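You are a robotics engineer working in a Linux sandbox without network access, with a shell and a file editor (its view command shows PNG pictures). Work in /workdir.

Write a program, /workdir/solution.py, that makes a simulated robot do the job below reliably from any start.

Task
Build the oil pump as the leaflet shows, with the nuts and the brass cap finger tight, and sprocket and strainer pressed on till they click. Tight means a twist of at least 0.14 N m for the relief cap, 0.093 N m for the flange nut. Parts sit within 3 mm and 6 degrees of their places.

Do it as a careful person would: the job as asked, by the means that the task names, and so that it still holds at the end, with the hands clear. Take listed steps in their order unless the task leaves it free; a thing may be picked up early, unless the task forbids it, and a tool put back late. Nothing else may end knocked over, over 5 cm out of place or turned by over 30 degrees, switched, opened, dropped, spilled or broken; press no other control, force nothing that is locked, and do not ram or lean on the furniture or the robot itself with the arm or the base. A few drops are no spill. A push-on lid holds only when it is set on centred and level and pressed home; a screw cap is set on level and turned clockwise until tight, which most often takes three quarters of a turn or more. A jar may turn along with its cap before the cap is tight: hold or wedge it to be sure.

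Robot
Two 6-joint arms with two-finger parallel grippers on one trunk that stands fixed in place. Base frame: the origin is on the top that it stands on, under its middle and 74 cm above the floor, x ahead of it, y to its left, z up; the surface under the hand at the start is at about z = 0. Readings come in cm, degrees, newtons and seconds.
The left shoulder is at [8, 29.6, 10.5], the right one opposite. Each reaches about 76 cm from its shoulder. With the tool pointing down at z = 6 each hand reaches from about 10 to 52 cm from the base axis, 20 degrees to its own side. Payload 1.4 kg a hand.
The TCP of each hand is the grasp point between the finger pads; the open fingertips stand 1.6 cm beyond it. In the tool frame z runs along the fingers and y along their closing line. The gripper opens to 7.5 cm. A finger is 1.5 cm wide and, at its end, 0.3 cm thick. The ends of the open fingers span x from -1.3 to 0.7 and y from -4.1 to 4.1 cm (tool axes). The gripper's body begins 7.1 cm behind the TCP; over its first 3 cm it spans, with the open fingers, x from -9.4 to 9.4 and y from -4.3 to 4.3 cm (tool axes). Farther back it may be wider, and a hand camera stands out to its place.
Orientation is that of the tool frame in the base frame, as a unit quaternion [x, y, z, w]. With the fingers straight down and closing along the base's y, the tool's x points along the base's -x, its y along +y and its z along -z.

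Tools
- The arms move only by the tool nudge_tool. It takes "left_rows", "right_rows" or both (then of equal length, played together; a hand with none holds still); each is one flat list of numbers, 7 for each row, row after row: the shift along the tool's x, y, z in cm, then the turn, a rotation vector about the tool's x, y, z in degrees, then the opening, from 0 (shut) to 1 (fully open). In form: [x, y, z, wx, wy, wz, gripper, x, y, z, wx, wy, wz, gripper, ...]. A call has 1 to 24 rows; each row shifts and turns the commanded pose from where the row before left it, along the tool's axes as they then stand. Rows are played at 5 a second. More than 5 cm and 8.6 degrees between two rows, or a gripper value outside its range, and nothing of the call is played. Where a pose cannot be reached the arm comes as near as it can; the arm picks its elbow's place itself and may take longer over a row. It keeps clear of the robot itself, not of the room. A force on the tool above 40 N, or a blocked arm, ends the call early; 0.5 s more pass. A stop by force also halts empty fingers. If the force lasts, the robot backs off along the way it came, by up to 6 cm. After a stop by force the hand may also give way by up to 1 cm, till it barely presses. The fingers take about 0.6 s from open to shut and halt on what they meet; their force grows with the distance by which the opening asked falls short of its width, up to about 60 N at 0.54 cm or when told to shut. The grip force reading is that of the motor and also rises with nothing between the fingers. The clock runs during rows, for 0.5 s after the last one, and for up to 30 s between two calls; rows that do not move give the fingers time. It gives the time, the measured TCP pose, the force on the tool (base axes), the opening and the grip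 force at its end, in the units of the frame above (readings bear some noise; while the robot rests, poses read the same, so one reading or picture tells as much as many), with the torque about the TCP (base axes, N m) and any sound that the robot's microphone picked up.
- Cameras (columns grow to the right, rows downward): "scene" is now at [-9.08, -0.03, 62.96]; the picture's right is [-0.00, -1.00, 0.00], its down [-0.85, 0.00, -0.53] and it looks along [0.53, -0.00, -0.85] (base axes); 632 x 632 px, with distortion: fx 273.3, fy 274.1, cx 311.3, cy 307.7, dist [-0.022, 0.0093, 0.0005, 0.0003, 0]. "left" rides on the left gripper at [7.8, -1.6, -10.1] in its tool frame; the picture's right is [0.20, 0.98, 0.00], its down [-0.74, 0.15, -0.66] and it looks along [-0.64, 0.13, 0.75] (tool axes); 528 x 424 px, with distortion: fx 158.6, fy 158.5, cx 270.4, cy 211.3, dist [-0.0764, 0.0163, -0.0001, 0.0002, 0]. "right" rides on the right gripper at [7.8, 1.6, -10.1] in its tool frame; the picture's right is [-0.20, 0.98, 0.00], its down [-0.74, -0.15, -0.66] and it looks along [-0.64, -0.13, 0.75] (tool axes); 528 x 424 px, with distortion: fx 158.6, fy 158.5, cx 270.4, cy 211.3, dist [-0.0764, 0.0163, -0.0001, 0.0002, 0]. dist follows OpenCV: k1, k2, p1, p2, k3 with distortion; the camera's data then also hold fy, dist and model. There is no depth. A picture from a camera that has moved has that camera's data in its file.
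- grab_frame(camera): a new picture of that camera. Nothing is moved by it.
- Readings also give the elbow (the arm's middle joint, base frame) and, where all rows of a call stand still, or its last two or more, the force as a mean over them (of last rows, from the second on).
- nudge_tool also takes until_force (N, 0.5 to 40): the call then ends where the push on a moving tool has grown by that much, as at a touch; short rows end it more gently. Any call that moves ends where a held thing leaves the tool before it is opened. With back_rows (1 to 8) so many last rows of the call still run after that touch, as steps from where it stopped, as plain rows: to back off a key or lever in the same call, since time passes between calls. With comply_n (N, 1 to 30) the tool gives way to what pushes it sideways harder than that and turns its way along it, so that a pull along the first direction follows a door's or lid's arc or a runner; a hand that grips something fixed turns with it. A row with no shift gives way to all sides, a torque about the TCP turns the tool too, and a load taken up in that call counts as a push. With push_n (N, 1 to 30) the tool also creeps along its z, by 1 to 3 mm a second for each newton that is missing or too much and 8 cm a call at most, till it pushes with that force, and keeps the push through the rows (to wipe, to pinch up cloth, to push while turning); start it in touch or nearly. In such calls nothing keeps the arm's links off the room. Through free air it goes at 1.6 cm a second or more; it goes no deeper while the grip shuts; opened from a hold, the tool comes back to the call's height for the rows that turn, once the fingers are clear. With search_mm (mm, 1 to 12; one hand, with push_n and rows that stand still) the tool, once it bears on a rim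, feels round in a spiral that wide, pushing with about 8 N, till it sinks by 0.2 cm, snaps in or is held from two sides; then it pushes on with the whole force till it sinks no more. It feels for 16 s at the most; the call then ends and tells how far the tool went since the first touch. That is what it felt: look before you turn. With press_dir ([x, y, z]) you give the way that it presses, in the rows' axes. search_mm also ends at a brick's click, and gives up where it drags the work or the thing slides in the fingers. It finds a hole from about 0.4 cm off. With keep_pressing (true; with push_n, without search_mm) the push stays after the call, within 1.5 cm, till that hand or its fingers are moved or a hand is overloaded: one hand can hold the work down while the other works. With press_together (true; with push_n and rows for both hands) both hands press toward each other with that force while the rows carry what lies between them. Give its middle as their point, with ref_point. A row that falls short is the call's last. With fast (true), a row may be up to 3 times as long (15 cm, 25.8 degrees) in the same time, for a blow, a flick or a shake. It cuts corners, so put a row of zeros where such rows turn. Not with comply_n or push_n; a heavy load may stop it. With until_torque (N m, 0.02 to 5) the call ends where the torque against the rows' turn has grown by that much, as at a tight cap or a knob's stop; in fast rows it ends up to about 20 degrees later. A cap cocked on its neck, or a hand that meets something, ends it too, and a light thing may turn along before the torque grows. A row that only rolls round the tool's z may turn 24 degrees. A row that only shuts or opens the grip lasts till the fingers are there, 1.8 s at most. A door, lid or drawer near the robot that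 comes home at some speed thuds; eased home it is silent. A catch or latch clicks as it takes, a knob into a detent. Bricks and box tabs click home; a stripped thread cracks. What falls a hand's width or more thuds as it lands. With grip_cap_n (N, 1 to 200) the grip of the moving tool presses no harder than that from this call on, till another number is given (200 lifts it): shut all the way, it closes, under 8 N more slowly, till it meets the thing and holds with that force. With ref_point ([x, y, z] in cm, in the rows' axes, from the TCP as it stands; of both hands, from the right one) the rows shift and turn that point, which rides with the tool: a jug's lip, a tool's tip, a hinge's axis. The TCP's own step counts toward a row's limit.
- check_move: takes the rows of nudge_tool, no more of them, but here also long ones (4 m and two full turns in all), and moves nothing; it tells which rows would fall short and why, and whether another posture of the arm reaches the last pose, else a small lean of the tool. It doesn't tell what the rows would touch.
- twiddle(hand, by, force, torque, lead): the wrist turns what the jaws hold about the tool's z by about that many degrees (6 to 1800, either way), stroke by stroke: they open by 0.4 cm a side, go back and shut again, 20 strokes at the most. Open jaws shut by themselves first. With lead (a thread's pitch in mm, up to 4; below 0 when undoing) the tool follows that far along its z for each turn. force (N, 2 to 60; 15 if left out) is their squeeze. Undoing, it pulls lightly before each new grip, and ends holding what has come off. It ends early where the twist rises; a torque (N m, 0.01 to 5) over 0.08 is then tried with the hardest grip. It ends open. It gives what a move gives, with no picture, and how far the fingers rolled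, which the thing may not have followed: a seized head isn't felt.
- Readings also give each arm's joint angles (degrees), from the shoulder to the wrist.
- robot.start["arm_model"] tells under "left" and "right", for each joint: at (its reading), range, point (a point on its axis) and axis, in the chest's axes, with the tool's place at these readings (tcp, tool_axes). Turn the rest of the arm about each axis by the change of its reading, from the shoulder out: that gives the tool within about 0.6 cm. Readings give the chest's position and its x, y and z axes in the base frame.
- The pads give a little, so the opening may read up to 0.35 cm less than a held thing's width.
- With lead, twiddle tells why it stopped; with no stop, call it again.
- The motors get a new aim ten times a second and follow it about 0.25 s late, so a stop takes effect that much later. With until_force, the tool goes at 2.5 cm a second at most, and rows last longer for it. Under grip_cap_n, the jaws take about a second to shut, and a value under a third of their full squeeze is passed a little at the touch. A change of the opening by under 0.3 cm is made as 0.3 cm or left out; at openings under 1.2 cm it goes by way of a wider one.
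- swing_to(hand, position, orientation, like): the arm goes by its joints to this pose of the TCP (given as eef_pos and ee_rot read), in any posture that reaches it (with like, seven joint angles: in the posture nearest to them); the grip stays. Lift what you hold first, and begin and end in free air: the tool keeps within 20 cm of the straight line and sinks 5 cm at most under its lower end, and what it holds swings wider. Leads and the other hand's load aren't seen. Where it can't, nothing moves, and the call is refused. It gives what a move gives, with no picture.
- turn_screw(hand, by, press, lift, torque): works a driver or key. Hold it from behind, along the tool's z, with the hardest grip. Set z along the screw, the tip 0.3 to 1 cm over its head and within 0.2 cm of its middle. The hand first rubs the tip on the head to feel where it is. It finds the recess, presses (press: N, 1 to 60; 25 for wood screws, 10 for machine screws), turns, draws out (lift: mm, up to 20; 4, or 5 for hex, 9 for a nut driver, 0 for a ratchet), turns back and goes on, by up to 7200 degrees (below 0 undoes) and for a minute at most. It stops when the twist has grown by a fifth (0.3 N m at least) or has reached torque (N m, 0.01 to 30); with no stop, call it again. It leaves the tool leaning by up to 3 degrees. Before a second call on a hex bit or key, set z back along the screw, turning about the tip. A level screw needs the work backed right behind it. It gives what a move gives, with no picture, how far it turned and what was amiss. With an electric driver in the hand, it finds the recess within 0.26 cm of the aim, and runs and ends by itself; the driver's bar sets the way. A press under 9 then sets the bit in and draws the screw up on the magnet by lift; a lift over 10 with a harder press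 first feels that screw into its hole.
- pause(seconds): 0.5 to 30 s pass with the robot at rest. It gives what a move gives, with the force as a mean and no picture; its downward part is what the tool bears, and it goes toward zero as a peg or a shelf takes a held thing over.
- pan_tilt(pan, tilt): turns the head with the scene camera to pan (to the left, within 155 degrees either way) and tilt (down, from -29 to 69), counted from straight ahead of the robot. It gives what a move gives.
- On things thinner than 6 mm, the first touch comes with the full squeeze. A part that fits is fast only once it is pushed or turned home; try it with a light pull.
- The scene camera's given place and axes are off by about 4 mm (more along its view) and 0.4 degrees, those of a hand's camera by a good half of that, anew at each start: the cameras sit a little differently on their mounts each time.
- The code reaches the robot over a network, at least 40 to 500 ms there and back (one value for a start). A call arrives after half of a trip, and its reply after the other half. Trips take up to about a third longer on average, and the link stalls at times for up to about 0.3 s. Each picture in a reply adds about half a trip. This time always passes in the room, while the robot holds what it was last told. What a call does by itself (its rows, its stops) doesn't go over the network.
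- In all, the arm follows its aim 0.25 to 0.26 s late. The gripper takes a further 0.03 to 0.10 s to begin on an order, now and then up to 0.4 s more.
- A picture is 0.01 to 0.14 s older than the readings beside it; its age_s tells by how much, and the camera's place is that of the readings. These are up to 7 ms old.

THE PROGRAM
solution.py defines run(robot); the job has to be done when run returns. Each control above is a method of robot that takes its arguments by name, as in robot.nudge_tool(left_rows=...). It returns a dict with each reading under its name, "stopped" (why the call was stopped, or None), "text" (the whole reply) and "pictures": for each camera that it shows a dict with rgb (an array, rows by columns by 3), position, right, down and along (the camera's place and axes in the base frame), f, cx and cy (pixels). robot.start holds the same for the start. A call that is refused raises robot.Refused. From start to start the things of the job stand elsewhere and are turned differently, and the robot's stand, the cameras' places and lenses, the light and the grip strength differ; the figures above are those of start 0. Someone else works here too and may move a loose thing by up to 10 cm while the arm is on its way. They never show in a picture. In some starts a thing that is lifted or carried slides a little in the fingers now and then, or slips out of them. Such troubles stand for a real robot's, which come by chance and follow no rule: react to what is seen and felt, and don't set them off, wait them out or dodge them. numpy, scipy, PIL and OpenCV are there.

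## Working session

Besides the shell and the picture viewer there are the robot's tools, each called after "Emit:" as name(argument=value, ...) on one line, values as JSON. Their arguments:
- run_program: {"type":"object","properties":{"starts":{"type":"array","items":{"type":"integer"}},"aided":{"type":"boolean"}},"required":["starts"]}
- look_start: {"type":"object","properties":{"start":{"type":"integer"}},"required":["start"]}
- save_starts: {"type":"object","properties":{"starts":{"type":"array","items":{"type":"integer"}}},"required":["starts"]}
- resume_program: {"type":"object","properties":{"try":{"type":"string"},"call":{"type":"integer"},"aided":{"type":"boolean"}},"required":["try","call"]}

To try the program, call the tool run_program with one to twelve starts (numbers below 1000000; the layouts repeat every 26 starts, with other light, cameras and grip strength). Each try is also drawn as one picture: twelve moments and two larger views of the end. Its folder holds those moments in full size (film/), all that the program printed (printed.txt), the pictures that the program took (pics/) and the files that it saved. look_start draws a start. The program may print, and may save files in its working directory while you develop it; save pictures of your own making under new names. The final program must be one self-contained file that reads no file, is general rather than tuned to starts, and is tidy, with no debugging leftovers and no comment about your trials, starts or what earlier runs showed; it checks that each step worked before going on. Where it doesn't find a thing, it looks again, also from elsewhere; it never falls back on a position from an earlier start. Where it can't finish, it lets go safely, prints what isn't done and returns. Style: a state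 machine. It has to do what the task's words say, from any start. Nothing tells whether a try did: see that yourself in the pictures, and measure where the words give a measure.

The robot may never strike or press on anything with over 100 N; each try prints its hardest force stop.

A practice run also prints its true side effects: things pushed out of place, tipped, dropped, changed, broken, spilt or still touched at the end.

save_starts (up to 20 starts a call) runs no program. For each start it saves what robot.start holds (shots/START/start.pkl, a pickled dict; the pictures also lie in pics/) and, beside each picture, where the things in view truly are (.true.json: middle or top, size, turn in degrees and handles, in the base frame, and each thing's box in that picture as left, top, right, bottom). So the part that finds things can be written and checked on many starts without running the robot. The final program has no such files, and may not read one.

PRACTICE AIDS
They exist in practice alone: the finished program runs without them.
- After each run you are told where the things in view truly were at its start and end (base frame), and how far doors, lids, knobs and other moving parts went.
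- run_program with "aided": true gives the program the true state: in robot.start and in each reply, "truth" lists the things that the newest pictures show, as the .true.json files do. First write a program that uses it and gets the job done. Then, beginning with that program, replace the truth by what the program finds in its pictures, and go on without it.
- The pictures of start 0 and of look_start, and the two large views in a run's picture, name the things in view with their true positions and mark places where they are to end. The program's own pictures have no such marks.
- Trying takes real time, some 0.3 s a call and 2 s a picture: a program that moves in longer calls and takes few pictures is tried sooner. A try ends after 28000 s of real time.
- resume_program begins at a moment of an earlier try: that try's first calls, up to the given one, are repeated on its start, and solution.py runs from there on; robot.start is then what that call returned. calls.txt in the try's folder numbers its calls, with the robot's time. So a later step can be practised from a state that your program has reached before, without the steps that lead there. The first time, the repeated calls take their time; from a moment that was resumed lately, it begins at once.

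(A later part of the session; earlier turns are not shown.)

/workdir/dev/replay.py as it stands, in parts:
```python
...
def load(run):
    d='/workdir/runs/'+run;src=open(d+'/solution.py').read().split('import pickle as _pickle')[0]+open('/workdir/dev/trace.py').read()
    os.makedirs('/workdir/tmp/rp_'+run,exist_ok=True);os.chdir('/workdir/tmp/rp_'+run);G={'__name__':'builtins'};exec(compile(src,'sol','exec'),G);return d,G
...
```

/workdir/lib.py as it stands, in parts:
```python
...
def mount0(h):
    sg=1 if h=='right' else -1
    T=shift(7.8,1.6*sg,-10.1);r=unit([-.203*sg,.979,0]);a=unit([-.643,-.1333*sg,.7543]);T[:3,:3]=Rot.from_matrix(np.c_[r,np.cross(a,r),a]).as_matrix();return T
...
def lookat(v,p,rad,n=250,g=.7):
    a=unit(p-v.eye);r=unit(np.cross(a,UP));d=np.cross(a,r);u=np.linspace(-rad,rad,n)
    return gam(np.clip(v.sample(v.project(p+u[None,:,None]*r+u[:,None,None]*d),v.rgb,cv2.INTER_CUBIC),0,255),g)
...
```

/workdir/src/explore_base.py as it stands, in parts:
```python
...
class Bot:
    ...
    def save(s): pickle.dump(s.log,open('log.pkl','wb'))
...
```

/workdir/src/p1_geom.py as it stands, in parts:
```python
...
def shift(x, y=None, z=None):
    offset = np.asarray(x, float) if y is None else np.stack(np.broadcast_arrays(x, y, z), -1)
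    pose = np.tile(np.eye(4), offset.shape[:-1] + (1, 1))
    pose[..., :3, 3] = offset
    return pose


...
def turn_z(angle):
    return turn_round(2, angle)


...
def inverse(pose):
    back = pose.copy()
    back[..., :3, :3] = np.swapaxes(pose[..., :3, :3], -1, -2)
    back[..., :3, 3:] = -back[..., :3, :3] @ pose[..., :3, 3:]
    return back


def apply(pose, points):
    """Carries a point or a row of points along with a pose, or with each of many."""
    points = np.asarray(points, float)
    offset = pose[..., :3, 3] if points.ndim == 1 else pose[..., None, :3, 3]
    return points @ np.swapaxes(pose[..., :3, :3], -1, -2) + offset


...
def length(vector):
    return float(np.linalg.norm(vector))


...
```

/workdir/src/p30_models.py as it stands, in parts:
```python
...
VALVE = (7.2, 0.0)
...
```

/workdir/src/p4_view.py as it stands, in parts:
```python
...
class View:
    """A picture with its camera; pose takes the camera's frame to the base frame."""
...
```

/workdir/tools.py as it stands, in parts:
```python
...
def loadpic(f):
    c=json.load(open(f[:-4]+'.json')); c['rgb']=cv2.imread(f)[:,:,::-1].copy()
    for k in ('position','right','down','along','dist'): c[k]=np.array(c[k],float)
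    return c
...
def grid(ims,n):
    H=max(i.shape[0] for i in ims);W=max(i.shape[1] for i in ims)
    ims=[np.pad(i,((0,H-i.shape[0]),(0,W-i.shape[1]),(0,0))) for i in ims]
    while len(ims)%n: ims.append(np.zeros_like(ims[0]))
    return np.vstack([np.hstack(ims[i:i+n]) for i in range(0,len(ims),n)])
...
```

Emit:
run_program(starts=[1000,1001,1002,1003,1004,1005,1006,1007,1008,1009,1010,1011])

```text
start 1000: the program ran to its end; ended at 1585 s after 1366 calls; force stops 0; side effects: none; picture: runs/035_start1000/film.png
truly, at the start (base frame, cm): long shaft gear middle [22.7, 36.6, 3.7], turned 77.0 degrees; short shaft gear middle [40.7, 18.1, 2.4], turned -125.0 degrees; pump cover middle [21.0, 19.6, 1.1], turned 51.0 degrees; relief piston middle [29.6, -4.9, 2.1], turned -158.0 degrees; relief spring middle [34.0, -37.9, 1.3], turned -53.0 degrees; flange nut middle [51.5, 0.8, 0.6], turned -133.0 degrees; flange nut middle [15.3, 1.6, 0.6], turned -58.0 degrees; flange nut middle [23.6, -14.2, 0.6], turned 127.0 degrees; relief cap middle [44.6, -34.5, 1.5], turned 13.0 degrees; drive sprocket middle [51.7, 25.8, 0.7], turned -80.0 degrees; oil strainer middle [21.4, -1.3, 1.6], turned -111.0 degrees; leaflet middle [68.4, -1.5, 13.3], turned -91.0 degrees; engine oil bottle middle [73.0, -55.0, 10.2], turned -89.0 degrees
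truly, at the end (base frame, cm): long shaft gear middle [39.0, 6.6, 4.9], turned -73.0 degrees; pump cover middle [38.9, 6.0, 5.9], turned -90.0 degrees; flange nut middle [35.5, 2.6, 6.2], turned -149.0 degrees; flange nut middle [42.5, 2.6, 6.2], turned -27.0 degrees; flange nut middle [39.0, 10.2, 6.2], turned 136.0 degrees; relief cap middle [39.0, -2.2, 6.3], turned 30.0 degrees; drive sprocket middle [39.0, 6.6, 7.8], turned -100.0 degrees; oil strainer middle [45.0, 7.4, 7.0], turned 176.0 degrees
Setback in SET_IN: stopped in row 4 (left hand): the held thing left the tool; the commanded pose is now the measured one
The pump is built.

start 1001: the program ran to its end; ended at 1495 s after 1105 calls; force stops 0; side effects: none; picture: runs/035_start1001/film.png
truly, at the start (base frame, cm): long shaft gear middle [24.5, 80.4, 3.7], turned 78.0 degrees; pump cover middle [10.9, 49.8, 1.1], turned 39.0 degrees; relief piston middle [4.7, 16.4, 2.1], turned 151.0 degrees; relief spring middle [16.2, 13.7, 1.3], turned 177.0 degrees; flange nut middle [17.9, 29.1, 0.6], turned 14.0 degrees; flange nut middle [26.2, 14.2, 0.6], turned 108.0 degrees; flange nut middle [24.9, 6.0, 0.6], turned 101.0 degrees; relief cap middle [20.1, 0.5, 1.5], turned -42.0 degrees; drive sprocket middle [21.9, 69.6, 0.7], turned -104.0 degrees; oil strainer middle [9.2, 64.2, 1.6], turned 35.0 degrees; leaflet middle [49.8, 50.4, 13.3], turned -77.0 degrees; engine oil bottle middle [63.0, -20.0, 10.2], turned -89.0 degrees
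truly, at the end (base frame, cm): long shaft gear middle [29.0, 41.6, 4.9], turned 36.0 degrees; pump cover middle [29.0, 41.0, 5.9], turned -90.0 degrees; flange nut middle [25.5, 37.6, 6.2], turned -44.0 degrees; flange nut middle [32.5, 37.6, 6.2], turned 120.0 degrees; relief cap middle [29.0, 32.8, 6.3], turned 15.0 degrees; drive sprocket middle [29.0, 41.6, 7.8], turned -140.0 degrees; oil strainer middle [35.0, 42.4, 7.0], turned -89.0 degrees; leaflet middle [49.8, 50.4, 13.3], turned -77.0 degrees; engine oil bottle middle [63.0, -20.0, 10.2], turned -89.0 degrees
The pump is built.

start 1002: the program ran to its end; ended at 1341 s after 1111 calls; force stops 0; side effects: none; picture: runs/035_start1002/film.png
truly, at the start (base frame, cm): long shaft gear middle [26.2, 78.3, 3.7], turned 175.0 degrees; short shaft gear middle [44.8, 32.8, 2.4], turned 126.0 degrees; pump cover middle [18.3, 50.3, 1.1], turned 134.0 degrees; relief piston middle [43.4, 21.7, 2.1], turned -14.0 degrees; relief spring middle [34.0, 12.7, 1.3], turned -164.0 degrees; flange nut middle [31.8, 3.8, 0.6], turned 57.0 degrees; flange nut middle [54.0, 2.5, 0.6], turned 4.0 degrees; flange nut middle [46.3, -3.3, 0.6], turned 30.0 degrees; relief cap middle [26.2, 18.4, 1.5], turned 18.0 degrees; drive sprocket middle [44.3, 62.8, 0.7], turned -106.0 degrees; oil strainer middle [14.3, 21.4, 1.6], turned 174.0 degrees; leaflet middle [63.4, 30.0, 13.3], turned -83.0 degrees; engine oil bottle middle [68.0, -25.0, 10.2], turned -89.0 degrees
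truly, at the end (base frame, cm): long shaft gear middle [34.0, 36.6, 4.9], turned 127.0 degrees; pump cover middle [34.0, 36.0, 5.9], turned -90.0 degrees; flange nut middle [30.5, 32.6, 6.2], turned 108.0 degrees; flange nut middle [37.5, 32.6, 6.2], turned -12.0 degrees; flange nut middle [34.0, 40.2, 6.2], turned 67.0 degrees; relief cap middle [34.0, 27.8, 6.3], turned 31.0 degrees; drive sprocket middle [34.0, 36.6, 7.8], turned -130.0 degrees; oil strainer middle [40.0, 37.4, 7.0], turned 152.0 degrees; leaflet middle [63.4, 30.0, 13.3], turned -83.0 degrees; engine oil bottle middle [68.0, -25.0, 10.2], turned -89.0 degrees
Setback in TAKE: a move of the right arm fell short
The pump is built.

start 1003: the program ran to its end; ended at 1275 s after 1239 calls; force stops 0; side effects: none; picture: runs/035_start1003/film.png
truly, at the start (base frame, cm): long shaft gear middle [20.8, 78.0, 3.7], turned -57.0 degrees; short shaft gear middle [53.3, 53.4, 2.4], turned -136.0 degrees; pump cover middle [23.1, 44.0, 1.1], turned 77.0 degrees; relief piston middle [23.1, 15.7, 2.1], turned -15.0 degrees; relief spring middle [49.7, 15.7, 1.3], turned 106.0 degrees; flange nut middle [51.1, 11.0, 0.6], turned -179.0 degrees; flange nut middle [55.0, 26.8, 0.6], turned 9.0 degrees; flange nut middle [42.7, 19.5, 0.6], turned -46.0 degrees; relief cap middle [29.8, 5.1, 1.5], turned 158.0 degrees; drive sprocket middle [35.8, 50.4, 0.7], turned 76.0 degrees; oil strainer middle [8.9, 55.5, 1.6], turned 179.0 degrees; engine oil bottle middle [73.0, -25.0, 10.2], turned -89.0 degrees
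truly, at the end (base frame, cm): long shaft gear middle [39.0, 36.6, 4.9], turned -118.0 degrees; pump cover middle [39.0, 36.0, 5.9], turned -90.0 degrees; flange nut middle [42.5, 32.6, 6.2], turned -134.0 degrees; flange nut middle [35.5, 32.6, 6.2], turned -13.0 degrees; flange nut middle [39.0, 40.2, 6.2], turned -9.0 degrees; relief cap middle [39.0, 27.8, 6.3], turned 165.0 degrees; drive sprocket middle [39.0, 36.6, 7.8], turned 65.0 degrees; oil strainer middle [45.0, 37.4, 7.0], turned 164.0 degrees
Setback in SET_IN: stopped in row 5 (left hand): the held thing left the tool; the commanded pose is now the measured one
Setback in TAKE: the drive sprocket is no longer where it was seen
Setback in INSPECT: there is no drive sprocket to be gripped where it was seen
The pump is built.

start 1004: the program ran to its end; ended at 1685 s after 1180 calls; force stops 0; side effects: none; picture: runs/035_start1004/film.png
truly, at the start (base frame, cm): long shaft gear middle [52.9, 31.4, 3.7], turned -152.0 degrees; short shaft gear middle [20.6, 20.3, 2.4], turned -13.0 degrees; pump cover middle [19.3, -5.3, 1.1], turned -146.0 degrees; relief piston middle [51.3, 0.0, 2.1], turned 177.0 degrees; relief spring middle [43.2, -19.4, 1.3], turned -116.0 degrees; flange nut middle [56.2, -38.9, 0.6], turned -115.0 degrees; flange nut middle [28.5, -20.9, 0.6], turned 90.0 degrees; flange nut middle [29.3, -16.2, 0.6], turned -84.0 degrees; relief cap middle [50.9, -24.4, 1.5], turned 52.0 degrees; drive sprocket middle [35.6, 30.8, 0.7], turned -178.0 degrees; oil strainer middle [55.4, 15.7, 1.6], turned -142.0 degrees; leaflet middle [68.6, -6.4, 13.3], turned -89.0 degrees; white grease can middle [73.0, 57.0, 9.7], turned -89.0 degrees; white grease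 can cap middle [73.0, 57.0, 18.7], turned -89.0 degrees
truly, at the end (base frame, cm): long shaft gear middle [39.0, -3.4, 4.9], turned 151.0 degrees; pump cover middle [39.0, -4.0, 5.9], turned -90.0 degrees; flange nut middle [35.5, -7.4, 6.2], turned -105.0 degrees; flange nut middle [42.5, -7.4, 6.2], turned 93.0 degrees; flange nut middle [39.0, 0.2, 6.2], turned -66.0 degrees; relief cap middle [39.0, -12.2, 6.3], turned 90.0 degrees; drive sprocket middle [39.0, -3.4, 7.8], turned 135.0 degrees; oil strainer middle [45.0, -2.6, 7.0], turned -104.0 degrees
The pump is built.

start 1005: the program ran to its end; ended at 1756 s after 1258 calls; force stops 0; side effects: none; picture: runs/035_start1005/film.png
truly, at the start (base frame, cm): long shaft gear middle [49.7, 7.5, 3.7], turned 45.0 degrees; short shaft gear middle [59.2, 37.6, 2.4], turned -110.0 degrees; pump cover middle [18.8, 8.9, 1.1], turned 125.0 degrees; relief piston middle [52.5, -35.9, 2.1], turned -74.0 degrees; relief spring middle [27.5, -11.3, 1.3], turned 155.0 degrees; flange nut middle [22.0, -4.8, 0.6], turned 52.0 degrees; flange nut middle [32.3, -10.3, 0.6], turned 176.0 degrees; flange nut middle [52.2, -15.9, 0.6], turned -15.0 degrees; relief cap middle [36.9, -29.6, 1.5], turned 107.0 degrees; drive sprocket middle [33.0, 30.2, 0.7], turned 140.0 degrees; oil strainer middle [48.2, 33.3, 1.6], turned 149.0 degrees; leaflet middle [68.7, 0.4, 13.3], turned -91.0 degrees; engine oil bottle middle [73.0, -55.0, 10.2], turned -89.0 degrees
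truly, at the end (base frame, cm): long shaft gear middle [39.0, 6.6, 4.9], turned 27.0 degrees; pump cover middle [39.0, 6.1, 5.9], turned -90.0 degrees; flange nut middle [35.5, 2.6, 6.2], turned 66.0 degrees; flange nut middle [39.0, 10.2, 6.2], turned 67.0 degrees; relief cap middle [39.0, -2.2, 6.3], turned 158.0 degrees; drive sprocket middle [39.0, 6.6, 7.8], turned 96.0 degrees; oil strainer middle [45.0, 7.4, 7.0], turned -109.0 degrees
The pump is built.

start 1006: the program ran to its end; ended at 1563 s after 1232 calls; force stops 0; side effects: none; picture: runs/035_start1006/film.png
truly, at the start (base frame, cm): long shaft gear middle [32.1, 63.0, 3.7], turned 164.0 degrees; short shaft gear middle [35.6, 59.6, 1.8], turned -88.0 degrees; pump cover middle [52.7, 58.5, 1.1], turned -83.0 degrees; relief piston middle [17.4, 28.0, 2.1], turned 150.0 degrees; relief spring middle [29.6, 19.3, 1.3], turned -113.0 degrees; flange nut middle [24.5, 7.2, 0.6], turned -141.0 degrees; flange nut middle [21.1, 12.8, 0.6], turned -111.0 degrees; flange nut middle [40.9, 18.6, 0.6], turned -56.0 degrees; relief cap middle [49.9, 12.4, 1.5], turned -140.0 degrees; drive sprocket middle [21.8, 75.2, 0.7], turned 137.0 degrees; oil strainer middle [25.9, 39.3, 1.6], turned 149.0 degrees; engine oil bottle middle [73.0, -20.0, 10.2], turned -89.0 degrees; leaflet middle [70.8, 47.6, 13.3], turned -91.0 degrees
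truly, at the end (base frame, cm): long shaft gear middle [39.0, 41.6, 4.9], turned 144.0 degrees; pump cover middle [39.0, 41.1, 5.9], turned -90.0 degrees; flange nut middle [42.5, 37.6, 6.2], turned -70.0 degrees; flange nut middle [39.0, 45.2, 6.2], turned -61.0 degrees; flange nut middle [35.5, 37.6, 6.2], turned -15.0 degrees; relief cap middle [39.0, 32.8, 6.3], turned -132.0 degrees; drive sprocket middle [39.0, 41.6, 7.8], turned 85.0 degrees; oil strainer middle [45.0, 42.4, 7.0], turned -179.0 degrees
Setback in TAKE: the pump cover is no longer where it was seen
The pump is built.

start 1007: the program ran to its end; ended at 1258 s after 1184 calls; force stops 0; side effects: none; picture: runs/035_start1007/film.png
truly, at the start (base frame, cm): long shaft gear middle [36.2, 71.1, 3.7], turned 72.0 degrees; short shaft gear middle [34.5, 65.3, 2.4], turned -180.0 degrees; pump cover middle [22.7, 41.5, 1.1], turned -71.0 degrees; relief piston middle [47.7, 14.6, 2.1], turned 126.0 degrees; relief spring middle [37.5, 17.4, 1.3], turned 105.0 degrees; flange nut middle [41.0, 22.6, 0.6], turned 147.0 degrees; flange nut middle [33.7, 18.8, 0.6], turned -124.0 degrees; flange nut middle [21.2, 20.7, 0.6], turned -33.0 degrees; relief cap middle [36.8, 3.2, 1.5], turned -163.0 degrees; drive sprocket middle [59.2, 73.4, 0.7], turned 172.0 degrees; oil strainer middle [25.7, 56.2, 1.6], turned -120.0 degrees; leaflet middle [63.3, 30.4, 13.3], turned -84.0 degrees; engine oil bottle middle [73.0, -20.0, 10.2], turned -89.0 degrees
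truly, at the end (base frame, cm): long shaft gear middle [39.0, 41.6, 4.9], turned 35.0 degrees; pump cover middle [39.0, 41.1, 5.9], turned -90.0 degrees; flange nut middle [39.0, 45.2, 6.2], turned 137.0 degrees; flange nut middle [42.5, 37.6, 6.2], turned -120.0 degrees; flange nut middle [35.5, 37.6, 6.2], turned 61.0 degrees; relief cap middle [39.0, 32.8, 6.3], turned -120.0 degrees; drive sprocket middle [39.0, 41.6, 7.8], turned 156.0 degrees; oil strainer middle [45.0, 42.4, 7.0], turned 139.0 degrees; leaflet middle [63.3, 30.4, 13.3], turned -84.0 degrees
The pump is built.

start 1008: the program ran to its end; ended at 1447 s after 1291 calls; force stops 0; side effects: none; picture: runs/035_start1008/film.png
truly, at the start (base frame, cm): long shaft gear middle [31.7, 34.4, 3.7], turned -74.0 degrees; short shaft gear middle [24.3, 37.3, 2.4], turned 132.0 degrees; pump cover middle [19.4, 19.8, 1.1], turned -38.0 degrees; relief piston middle [36.4, 18.5, 2.1], turned -113.0 degrees; relief spring middle [45.8, -31.0, 1.3], turned 124.0 degrees; flange nut middle [21.0, -3.2, 0.6], turned -4.0 degrees; flange nut middle [23.4, -13.3, 0.6], turned 97.0 degrees; flange nut middle [37.2, -9.8, 0.6], turned -109.0 degrees; relief cap middle [50.1, -20.1, 1.5], turned -7.0 degrees; drive sprocket middle [49.3, 24.4, 0.7], turned 164.0 degrees; oil strainer middle [51.3, 11.5, 1.6], turned 60.0 degrees; leaflet middle [68.5, -1.9, 13.3], turned -96.0 degrees; engine oil bottle middle [73.0, -55.0, 10.2], turned -89.0 degrees
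truly, at the end (base frame, cm): long shaft gear middle [39.0, 6.6, 4.9], turned -123.0 degrees; pump cover middle [39.0, 6.1, 5.9], turned -90.0 degrees; flange nut middle [35.5, 2.6, 6.2], turned 17.0 degrees; flange nut middle [39.0, 10.2, 6.2], turned 141.0 degrees; flange nut middle [42.5, 2.6, 6.2], turned -101.0 degrees; relief cap middle [39.0, -2.2, 6.3], turned 38.0 degrees; drive sprocket middle [39.0, 6.6, 7.8], turned 131.0 degrees; oil strainer middle [45.0, 7.4, 7.0], turned 115.0 degrees
Setback in TAKE: the grip on the oil strainer reads 0.0 cm instead of 4.8 cm
The pump is built.

start 1009: the program ran to its end; ended at 1169 s after 1048 calls; force stops 0; side effects: none; picture: runs/035_start1009/film.png
truly, at the start (base frame, cm): long shaft gear middle [48.5, 55.5, 3.7], turned 130.0 degrees; short shaft gear middle [29.6, 76.1, 2.4], turned 109.0 degrees; pump cover middle [22.6, 49.9, 1.1], turned -147.0 degrees; relief piston middle [45.1, 6.0, 2.1], turned 69.0 degrees; relief spring middle [49.4, 35.3, 1.3], turned 179.0 degrees; flange nut middle [49.2, 16.6, 0.6], turned -105.0 degrees; flange nut middle [26.9, 5.6, 0.6], turned 74.0 degrees; flange nut middle [15.1, 10.9, 0.6], turned 77.0 degrees; relief cap middle [22.1, 1.7, 1.5], turned 153.0 degrees; drive sprocket middle [18.9, 73.9, 0.7], turned -173.0 degrees; oil strainer middle [15.3, 24.0, 1.6], turned -178.0 degrees; leaflet middle [63.8, 27.6, 13.3], turned -88.0 degrees; engine oil bottle middle [68.0, -25.0, 10.2], turned -89.0 degrees
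truly, at the end (base frame, cm): long shaft gear middle [34.0, 36.6, 4.9], turned 123.0 degrees; short shaft gear middle [34.0, 33.4, 3.6], turned 39.0 degrees; pump cover middle [34.0, 36.0, 5.9], turned -91.0 degrees; flange nut middle [30.5, 32.6, 6.2], turned 167.0 degrees; flange nut middle [34.0, 40.2, 6.2], turned 126.0 degrees; flange nut middle [37.5, 32.6, 6.2], turned 108.0 degrees; relief cap middle [34.0, 27.8, 6.3], turned -120.0 degrees; drive sprocket middle [34.0, 36.6, 7.8], turned 135.0 degrees; oil strainer middle [40.0, 37.4, 7.0], turned -115.0 degrees; leaflet middle [63.8, 27.6, 13.3], turned -88.0 degrees; engine oil bottle middle [68.0, -25.0, 10.2], turned -89.0 degrees
Setback in TAKE: the flange nut is no longer where it was seen
Setback in INSPECT: there is no flange nut to be gripped where it was seen
The pump is built.

start 1010: the program ran to its end; ended at 1385 s after 1123 calls; force stops 0; side effects: none; picture: runs/035_start1010/film.png
truly, at the start (base frame, cm): long shaft gear middle [59.1, 48.3, 3.7], turned -147.0 degrees; short shaft gear middle [48.7, 32.4, 2.4], turned -118.0 degrees; pump cover middle [32.7, 42.2, 1.1], turned -16.0 degrees; relief piston middle [29.5, 19.7, 2.1], turned 130.0 degrees; relief spring middle [35.1, -1.5, 1.3], turned -169.0 degrees; flange nut middle [24.1, 21.6, 0.6], turned -145.0 degrees; flange nut middle [13.5, -13.8, 0.6], turned 79.0 degrees; flange nut middle [15.1, 3.3, 0.6], turned 45.0 degrees; relief cap middle [23.1, -4.4, 1.5], turned -117.0 degrees; drive sprocket middle [52.2, 43.7, 0.7], turned -108.0 degrees; oil strainer middle [60.3, 11.9, 1.6], turned -123.0 degrees; engine oil bottle middle [23.3, -51.6, 10.2], turned -134.0 degrees; leaflet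 middle [63.0, -7.5, 13.3], turned -138.0 degrees
truly, at the end (base frame, cm): pump cover middle [42.4, 15.5, 5.9], turned -135.0 degrees; flange nut middle [42.5, 10.7, 6.2], turned 137.0 degrees; flange nut middle [37.5, 15.6, 6.2], turned 137.0 degrees; flange nut middle [45.4, 18.5, 6.2], turned 79.0 degrees; relief cap middle [36.6, 9.8, 6.3], turned -90.0 degrees; drive sprocket middle [42.8, 15.9, 7.8], turned -150.0 degrees; oil strainer middle [47.7, 12.3, 7.0], turned 171.0 degrees; engine oil bottle middle [23.3, -51.6, 10.2], turned -134.0 degrees
The pump is built.

start 1011: the program ran to its end; ended at 1331 s after 1182 calls; force stops 0; side effects: none; picture: runs/035_start1011/film.png
truly, at the start (base frame, cm): long shaft gear middle [45.9, 21.2, 3.7], turned -156.0 degrees; short shaft gear middle [22.7, -11.3, 2.4], turned 73.0 degrees; pump cover middle [26.9, 32.1, 1.1], turned -123.0 degrees; relief piston middle [44.3, -52.6, 2.1], turned -174.0 degrees; relief spring middle [48.7, -30.1, 1.3], turned -9.0 degrees; flange nut middle [18.4, -33.6, 0.6], turned 3.0 degrees; flange nut middle [40.7, -32.3, 0.6], turned 155.0 degrees; flange nut middle [26.5, -43.0, 0.6], turned 158.0 degrees; relief cap middle [51.5, -17.3, 1.5], turned -132.0 degrees; drive sprocket middle [26.6, 2.1, 0.7], turned -176.0 degrees; oil strainer middle [23.6, -22.3, 1.6], turned 65.0 degrees; white grease can middle [73.0, 47.0, 9.7], turned -89.0 degrees; white grease can cap middle [73.0, 47.0, 18.7], turned -89.0 degrees
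truly, at the end (base frame, cm): long shaft gear middle [39.0, -13.4, 4.9], turned 158.0 degrees; short shaft gear middle [39.0, -16.6, 3.6], turned 40.0 degrees; pump cover middle [39.0, -13.9, 5.9], turned -91.0 degrees; relief spring middle [38.9, -22.1, 6.0], turned 5.0 degrees; flange nut middle [35.5, -17.4, 6.2], turned 59.0 degrees; flange nut middle [39.0, -9.8, 6.2], turned -174.0 degrees; flange nut middle [42.5, -17.4, 6.2], turned -177.0 degrees; relief cap middle [39.0, -22.2, 6.3], turned -119.0 degrees; drive sprocket middle [39.0, -13.4, 7.8], turned 150.0 degrees; oil strainer middle [45.0, -12.6, 7.0], turned -140.0 degrees; leaflet middle [67.1, -15.9, 13.3], turned -96.0 degrees
The pump is built.
```

```bash
cd /workdir; ls runs/035_start1001/pics | tail -4; tail -5 runs/035_start1001/calls.txt | cut -c1-250; cat runs/035_start1001/pics/$(ls runs/035_start1001/pics | grep json | tail -1) | head -c 900
```

```text
983_left.json
983_left.png
995_left.json
995_left.png
1101 1489.6 s nudge_tool
1102 1491.3 s nudge_tool
1103 1491.6 s grab_frame
1104 1492.4 s check_move
1105 1494.8 s nudge_tool
{"position": [26.32, 25.25, 20.46], "right": [-0.9484, 0.3153, -0.0342], "down": [0.2158, 0.7209, 0.6586], "along": [0.2323, 0.6172, -0.7517], "f": 158.6, "cx": 270.4, "cy": 211.3, "fy": 158.5, "dist": [-0.0764, 0.0163, -0.0001, 0.0002, 0], "model": "radial", "age_s": 0.026}
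```

```bash
cd /workdir && cat > dev/sheet.py <<'E'
"""sheet.py RUN out.png start:coverx,covery,yaw ... : the last picture of each visit to the short gear's seat and the valve, and the very last."""
import sys; sys.path.insert(0,'/workdir')
from lib import *
rows=[]
for a in sys.argv[3:]:
    s,c=a.split(':'); x,y,yaw=map(float,c.split(',')); B=shift(x,y,0)@turn_z(yaw)@shift(1.05,0,0)
    fs=sorted(glob.glob(f'runs/{sys.argv[1]}_start{s}/pics/*.png'),key=lambda f:int(f.split('/')[-1].split('_')[0]))
    seq=[]
    for f in fs:
        h=f.split('_')[-1][:-4]
        if h=='scene': seq.append((f,None)); continue
        c=json.load(open(f[:-4]+'.json')); T=shift(c['position']); T[:3,:3]=np.c_[c['right'],c['down'],c['along']]
        tool=inverse(B)@T@inverse(mount0(h)); p=tool[:3,3]
        hit=p+tool[:3,2]*(7-p[2])/min(tool[2,2],-.1)
        seq.append((f,hit[:2] if p[2]<14.5 and length(hit[:2]-(1,0))<9 else None))
    def visits(at,r): 
        near=[p is not None and length(p-at)<r for f,p in seq]+[False]
        return [i for i in range(2,len(seq)) if near[i] and not near[i+1] and near[i-1] and near[i-2]]
    body=visits(np.array([1,0]),9); valve=visits(np.array(VALVE),2.6)
    pick=[(body[1],(1,0,5),5)]+[(i,(*VALVE,6),3) for i in valve[-3:-1]]+[(len(seq)-1,(1,1,6),9.5)]
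    for i,p,r in pick:
        v=View(loadpic(seq[i][0])); im=np.ascontiguousarray(lookat(v,apply(B,p),r,190,.8)); cv2.putText(im,f"{s} #{seq[i][0].split('/')[-1].split('_')[0]}",(3,13),0,.42,(255,255,0)); rows.append(im)
save(sys.argv[2],grid(rows,8))
E
python3 dev/sheet.py 035 tmp/s035.png 1000:39,6,-90 1001:29,41,-90 1002:34,36,-90 1003:39,36,-90 1004:39,-4,-90 1005:39,6,-90 1006:39,41,-90 1007:39,41,-90 1008:39,6,-90 1009:34,36,-90 1010:42.4,15.5,-135 1011:39,-14,-90
```

```text
(no output)
```

View /workdir/tmp/s035.png

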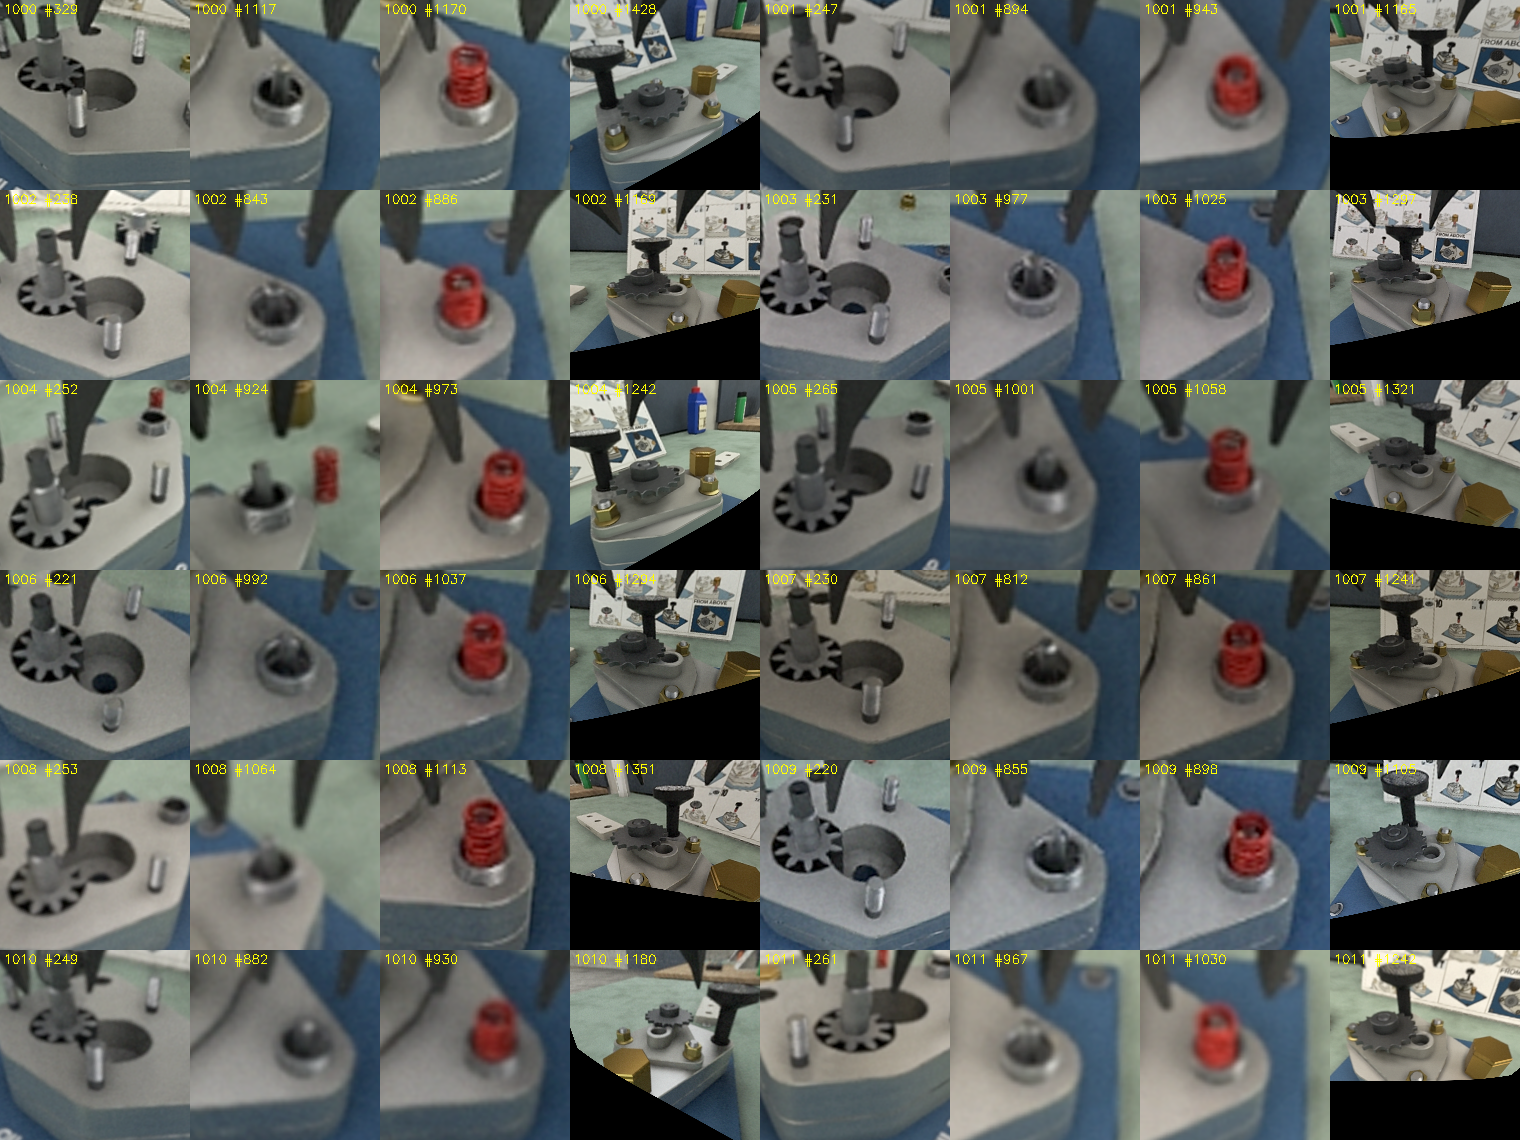

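```bash
cd /workdir && cmp solution.py bak/solution_2145.py && echo same && wc -l solution.py && cat dev/sheet.py
```

```text
same
2542 solution.py
"""sheet.py RUN out.png start:coverx,covery,yaw ... : the last picture of each visit to the short gear's seat and the valve, and the very last."""
import sys; sys.path.insert(0,'/workdir')
from lib import *
rows=[]
for a in sys.argv[3:]:
    s,c=a.split(':'); x,y,yaw=map(float,c.split(',')); B=shift(x,y,0)@turn_z(yaw)@shift(1.05,0,0)
    fs=sorted(glob.glob(f'runs/{sys.argv[1]}_start{s}/pics/*.png'),key=lambda f:int(f.split('/')[-1].split('_')[0]))
    seq=[]
    for f in fs:
        h=f.split('_')[-1][:-4]
        if h=='scene': seq.append((f,None)); continue
        c=json.load(open(f[:-4]+'.json')); T=shift(c['position']); T[:3,:3]=np.c_[c['right'],c['down'],c['along']]
        tool=inverse(B)@T@inverse(mount0(h)); p=tool[:3,3]
        hit=p+tool[:3,2]*(7-p[2])/min(tool[2,2],-.1)
        seq.append((f,hit[:2] if p[2]<14.5 and length(hit[:2]-(1,0))<9 else None))
    def visits(at,r): 
        near=[p is not None and length(p-at)<r for f,p in seq]+[False]
        return [i for i in range(2,len(seq)) if near[i] and not near[i+1] and near[i-1] and near[i-2]]
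    body=visits(np.array([1,0]),9); valve=visits(np.array(VALVE),2.6)
    pick=[(body[1],(1,0,5),5)]+[(i,(*VALVE,6),3) for i in valve[-3:-1]]+[(len(seq)-1,(1,1,6),9.5)]
    for i,p,r in pick:
        v=View(loadpic(seq[i][0])); im=np.ascontiguousarray(lookat(v,apply(B,p),r,190,.8)); cv2.putText(im,f"{s} #{seq[i][0].split('/')[-1].split('_')[0]}",(3,13),0,.42,(255,255,0)); rows.append(im)
save(sys.argv[2],grid(rows,8))
```

```bash
cd /workdir && sed -i 's/body\[1\]/body[2]/' dev/sheet.py && python3 dev/sheet.py 035 tmp/s035.png 1000:39,6,-90 1001:29,41,-90 1002:34,36,-90 1003:39,36,-90 1004:39,-4,-90 1005:39,6,-90 1006:39,41,-90 1007:39,41,-90 1008:39,6,-90 1009:34,36,-90 1010:42.4,15.5,-135 1011:39,-14,-90
```

```text
(no output)
```

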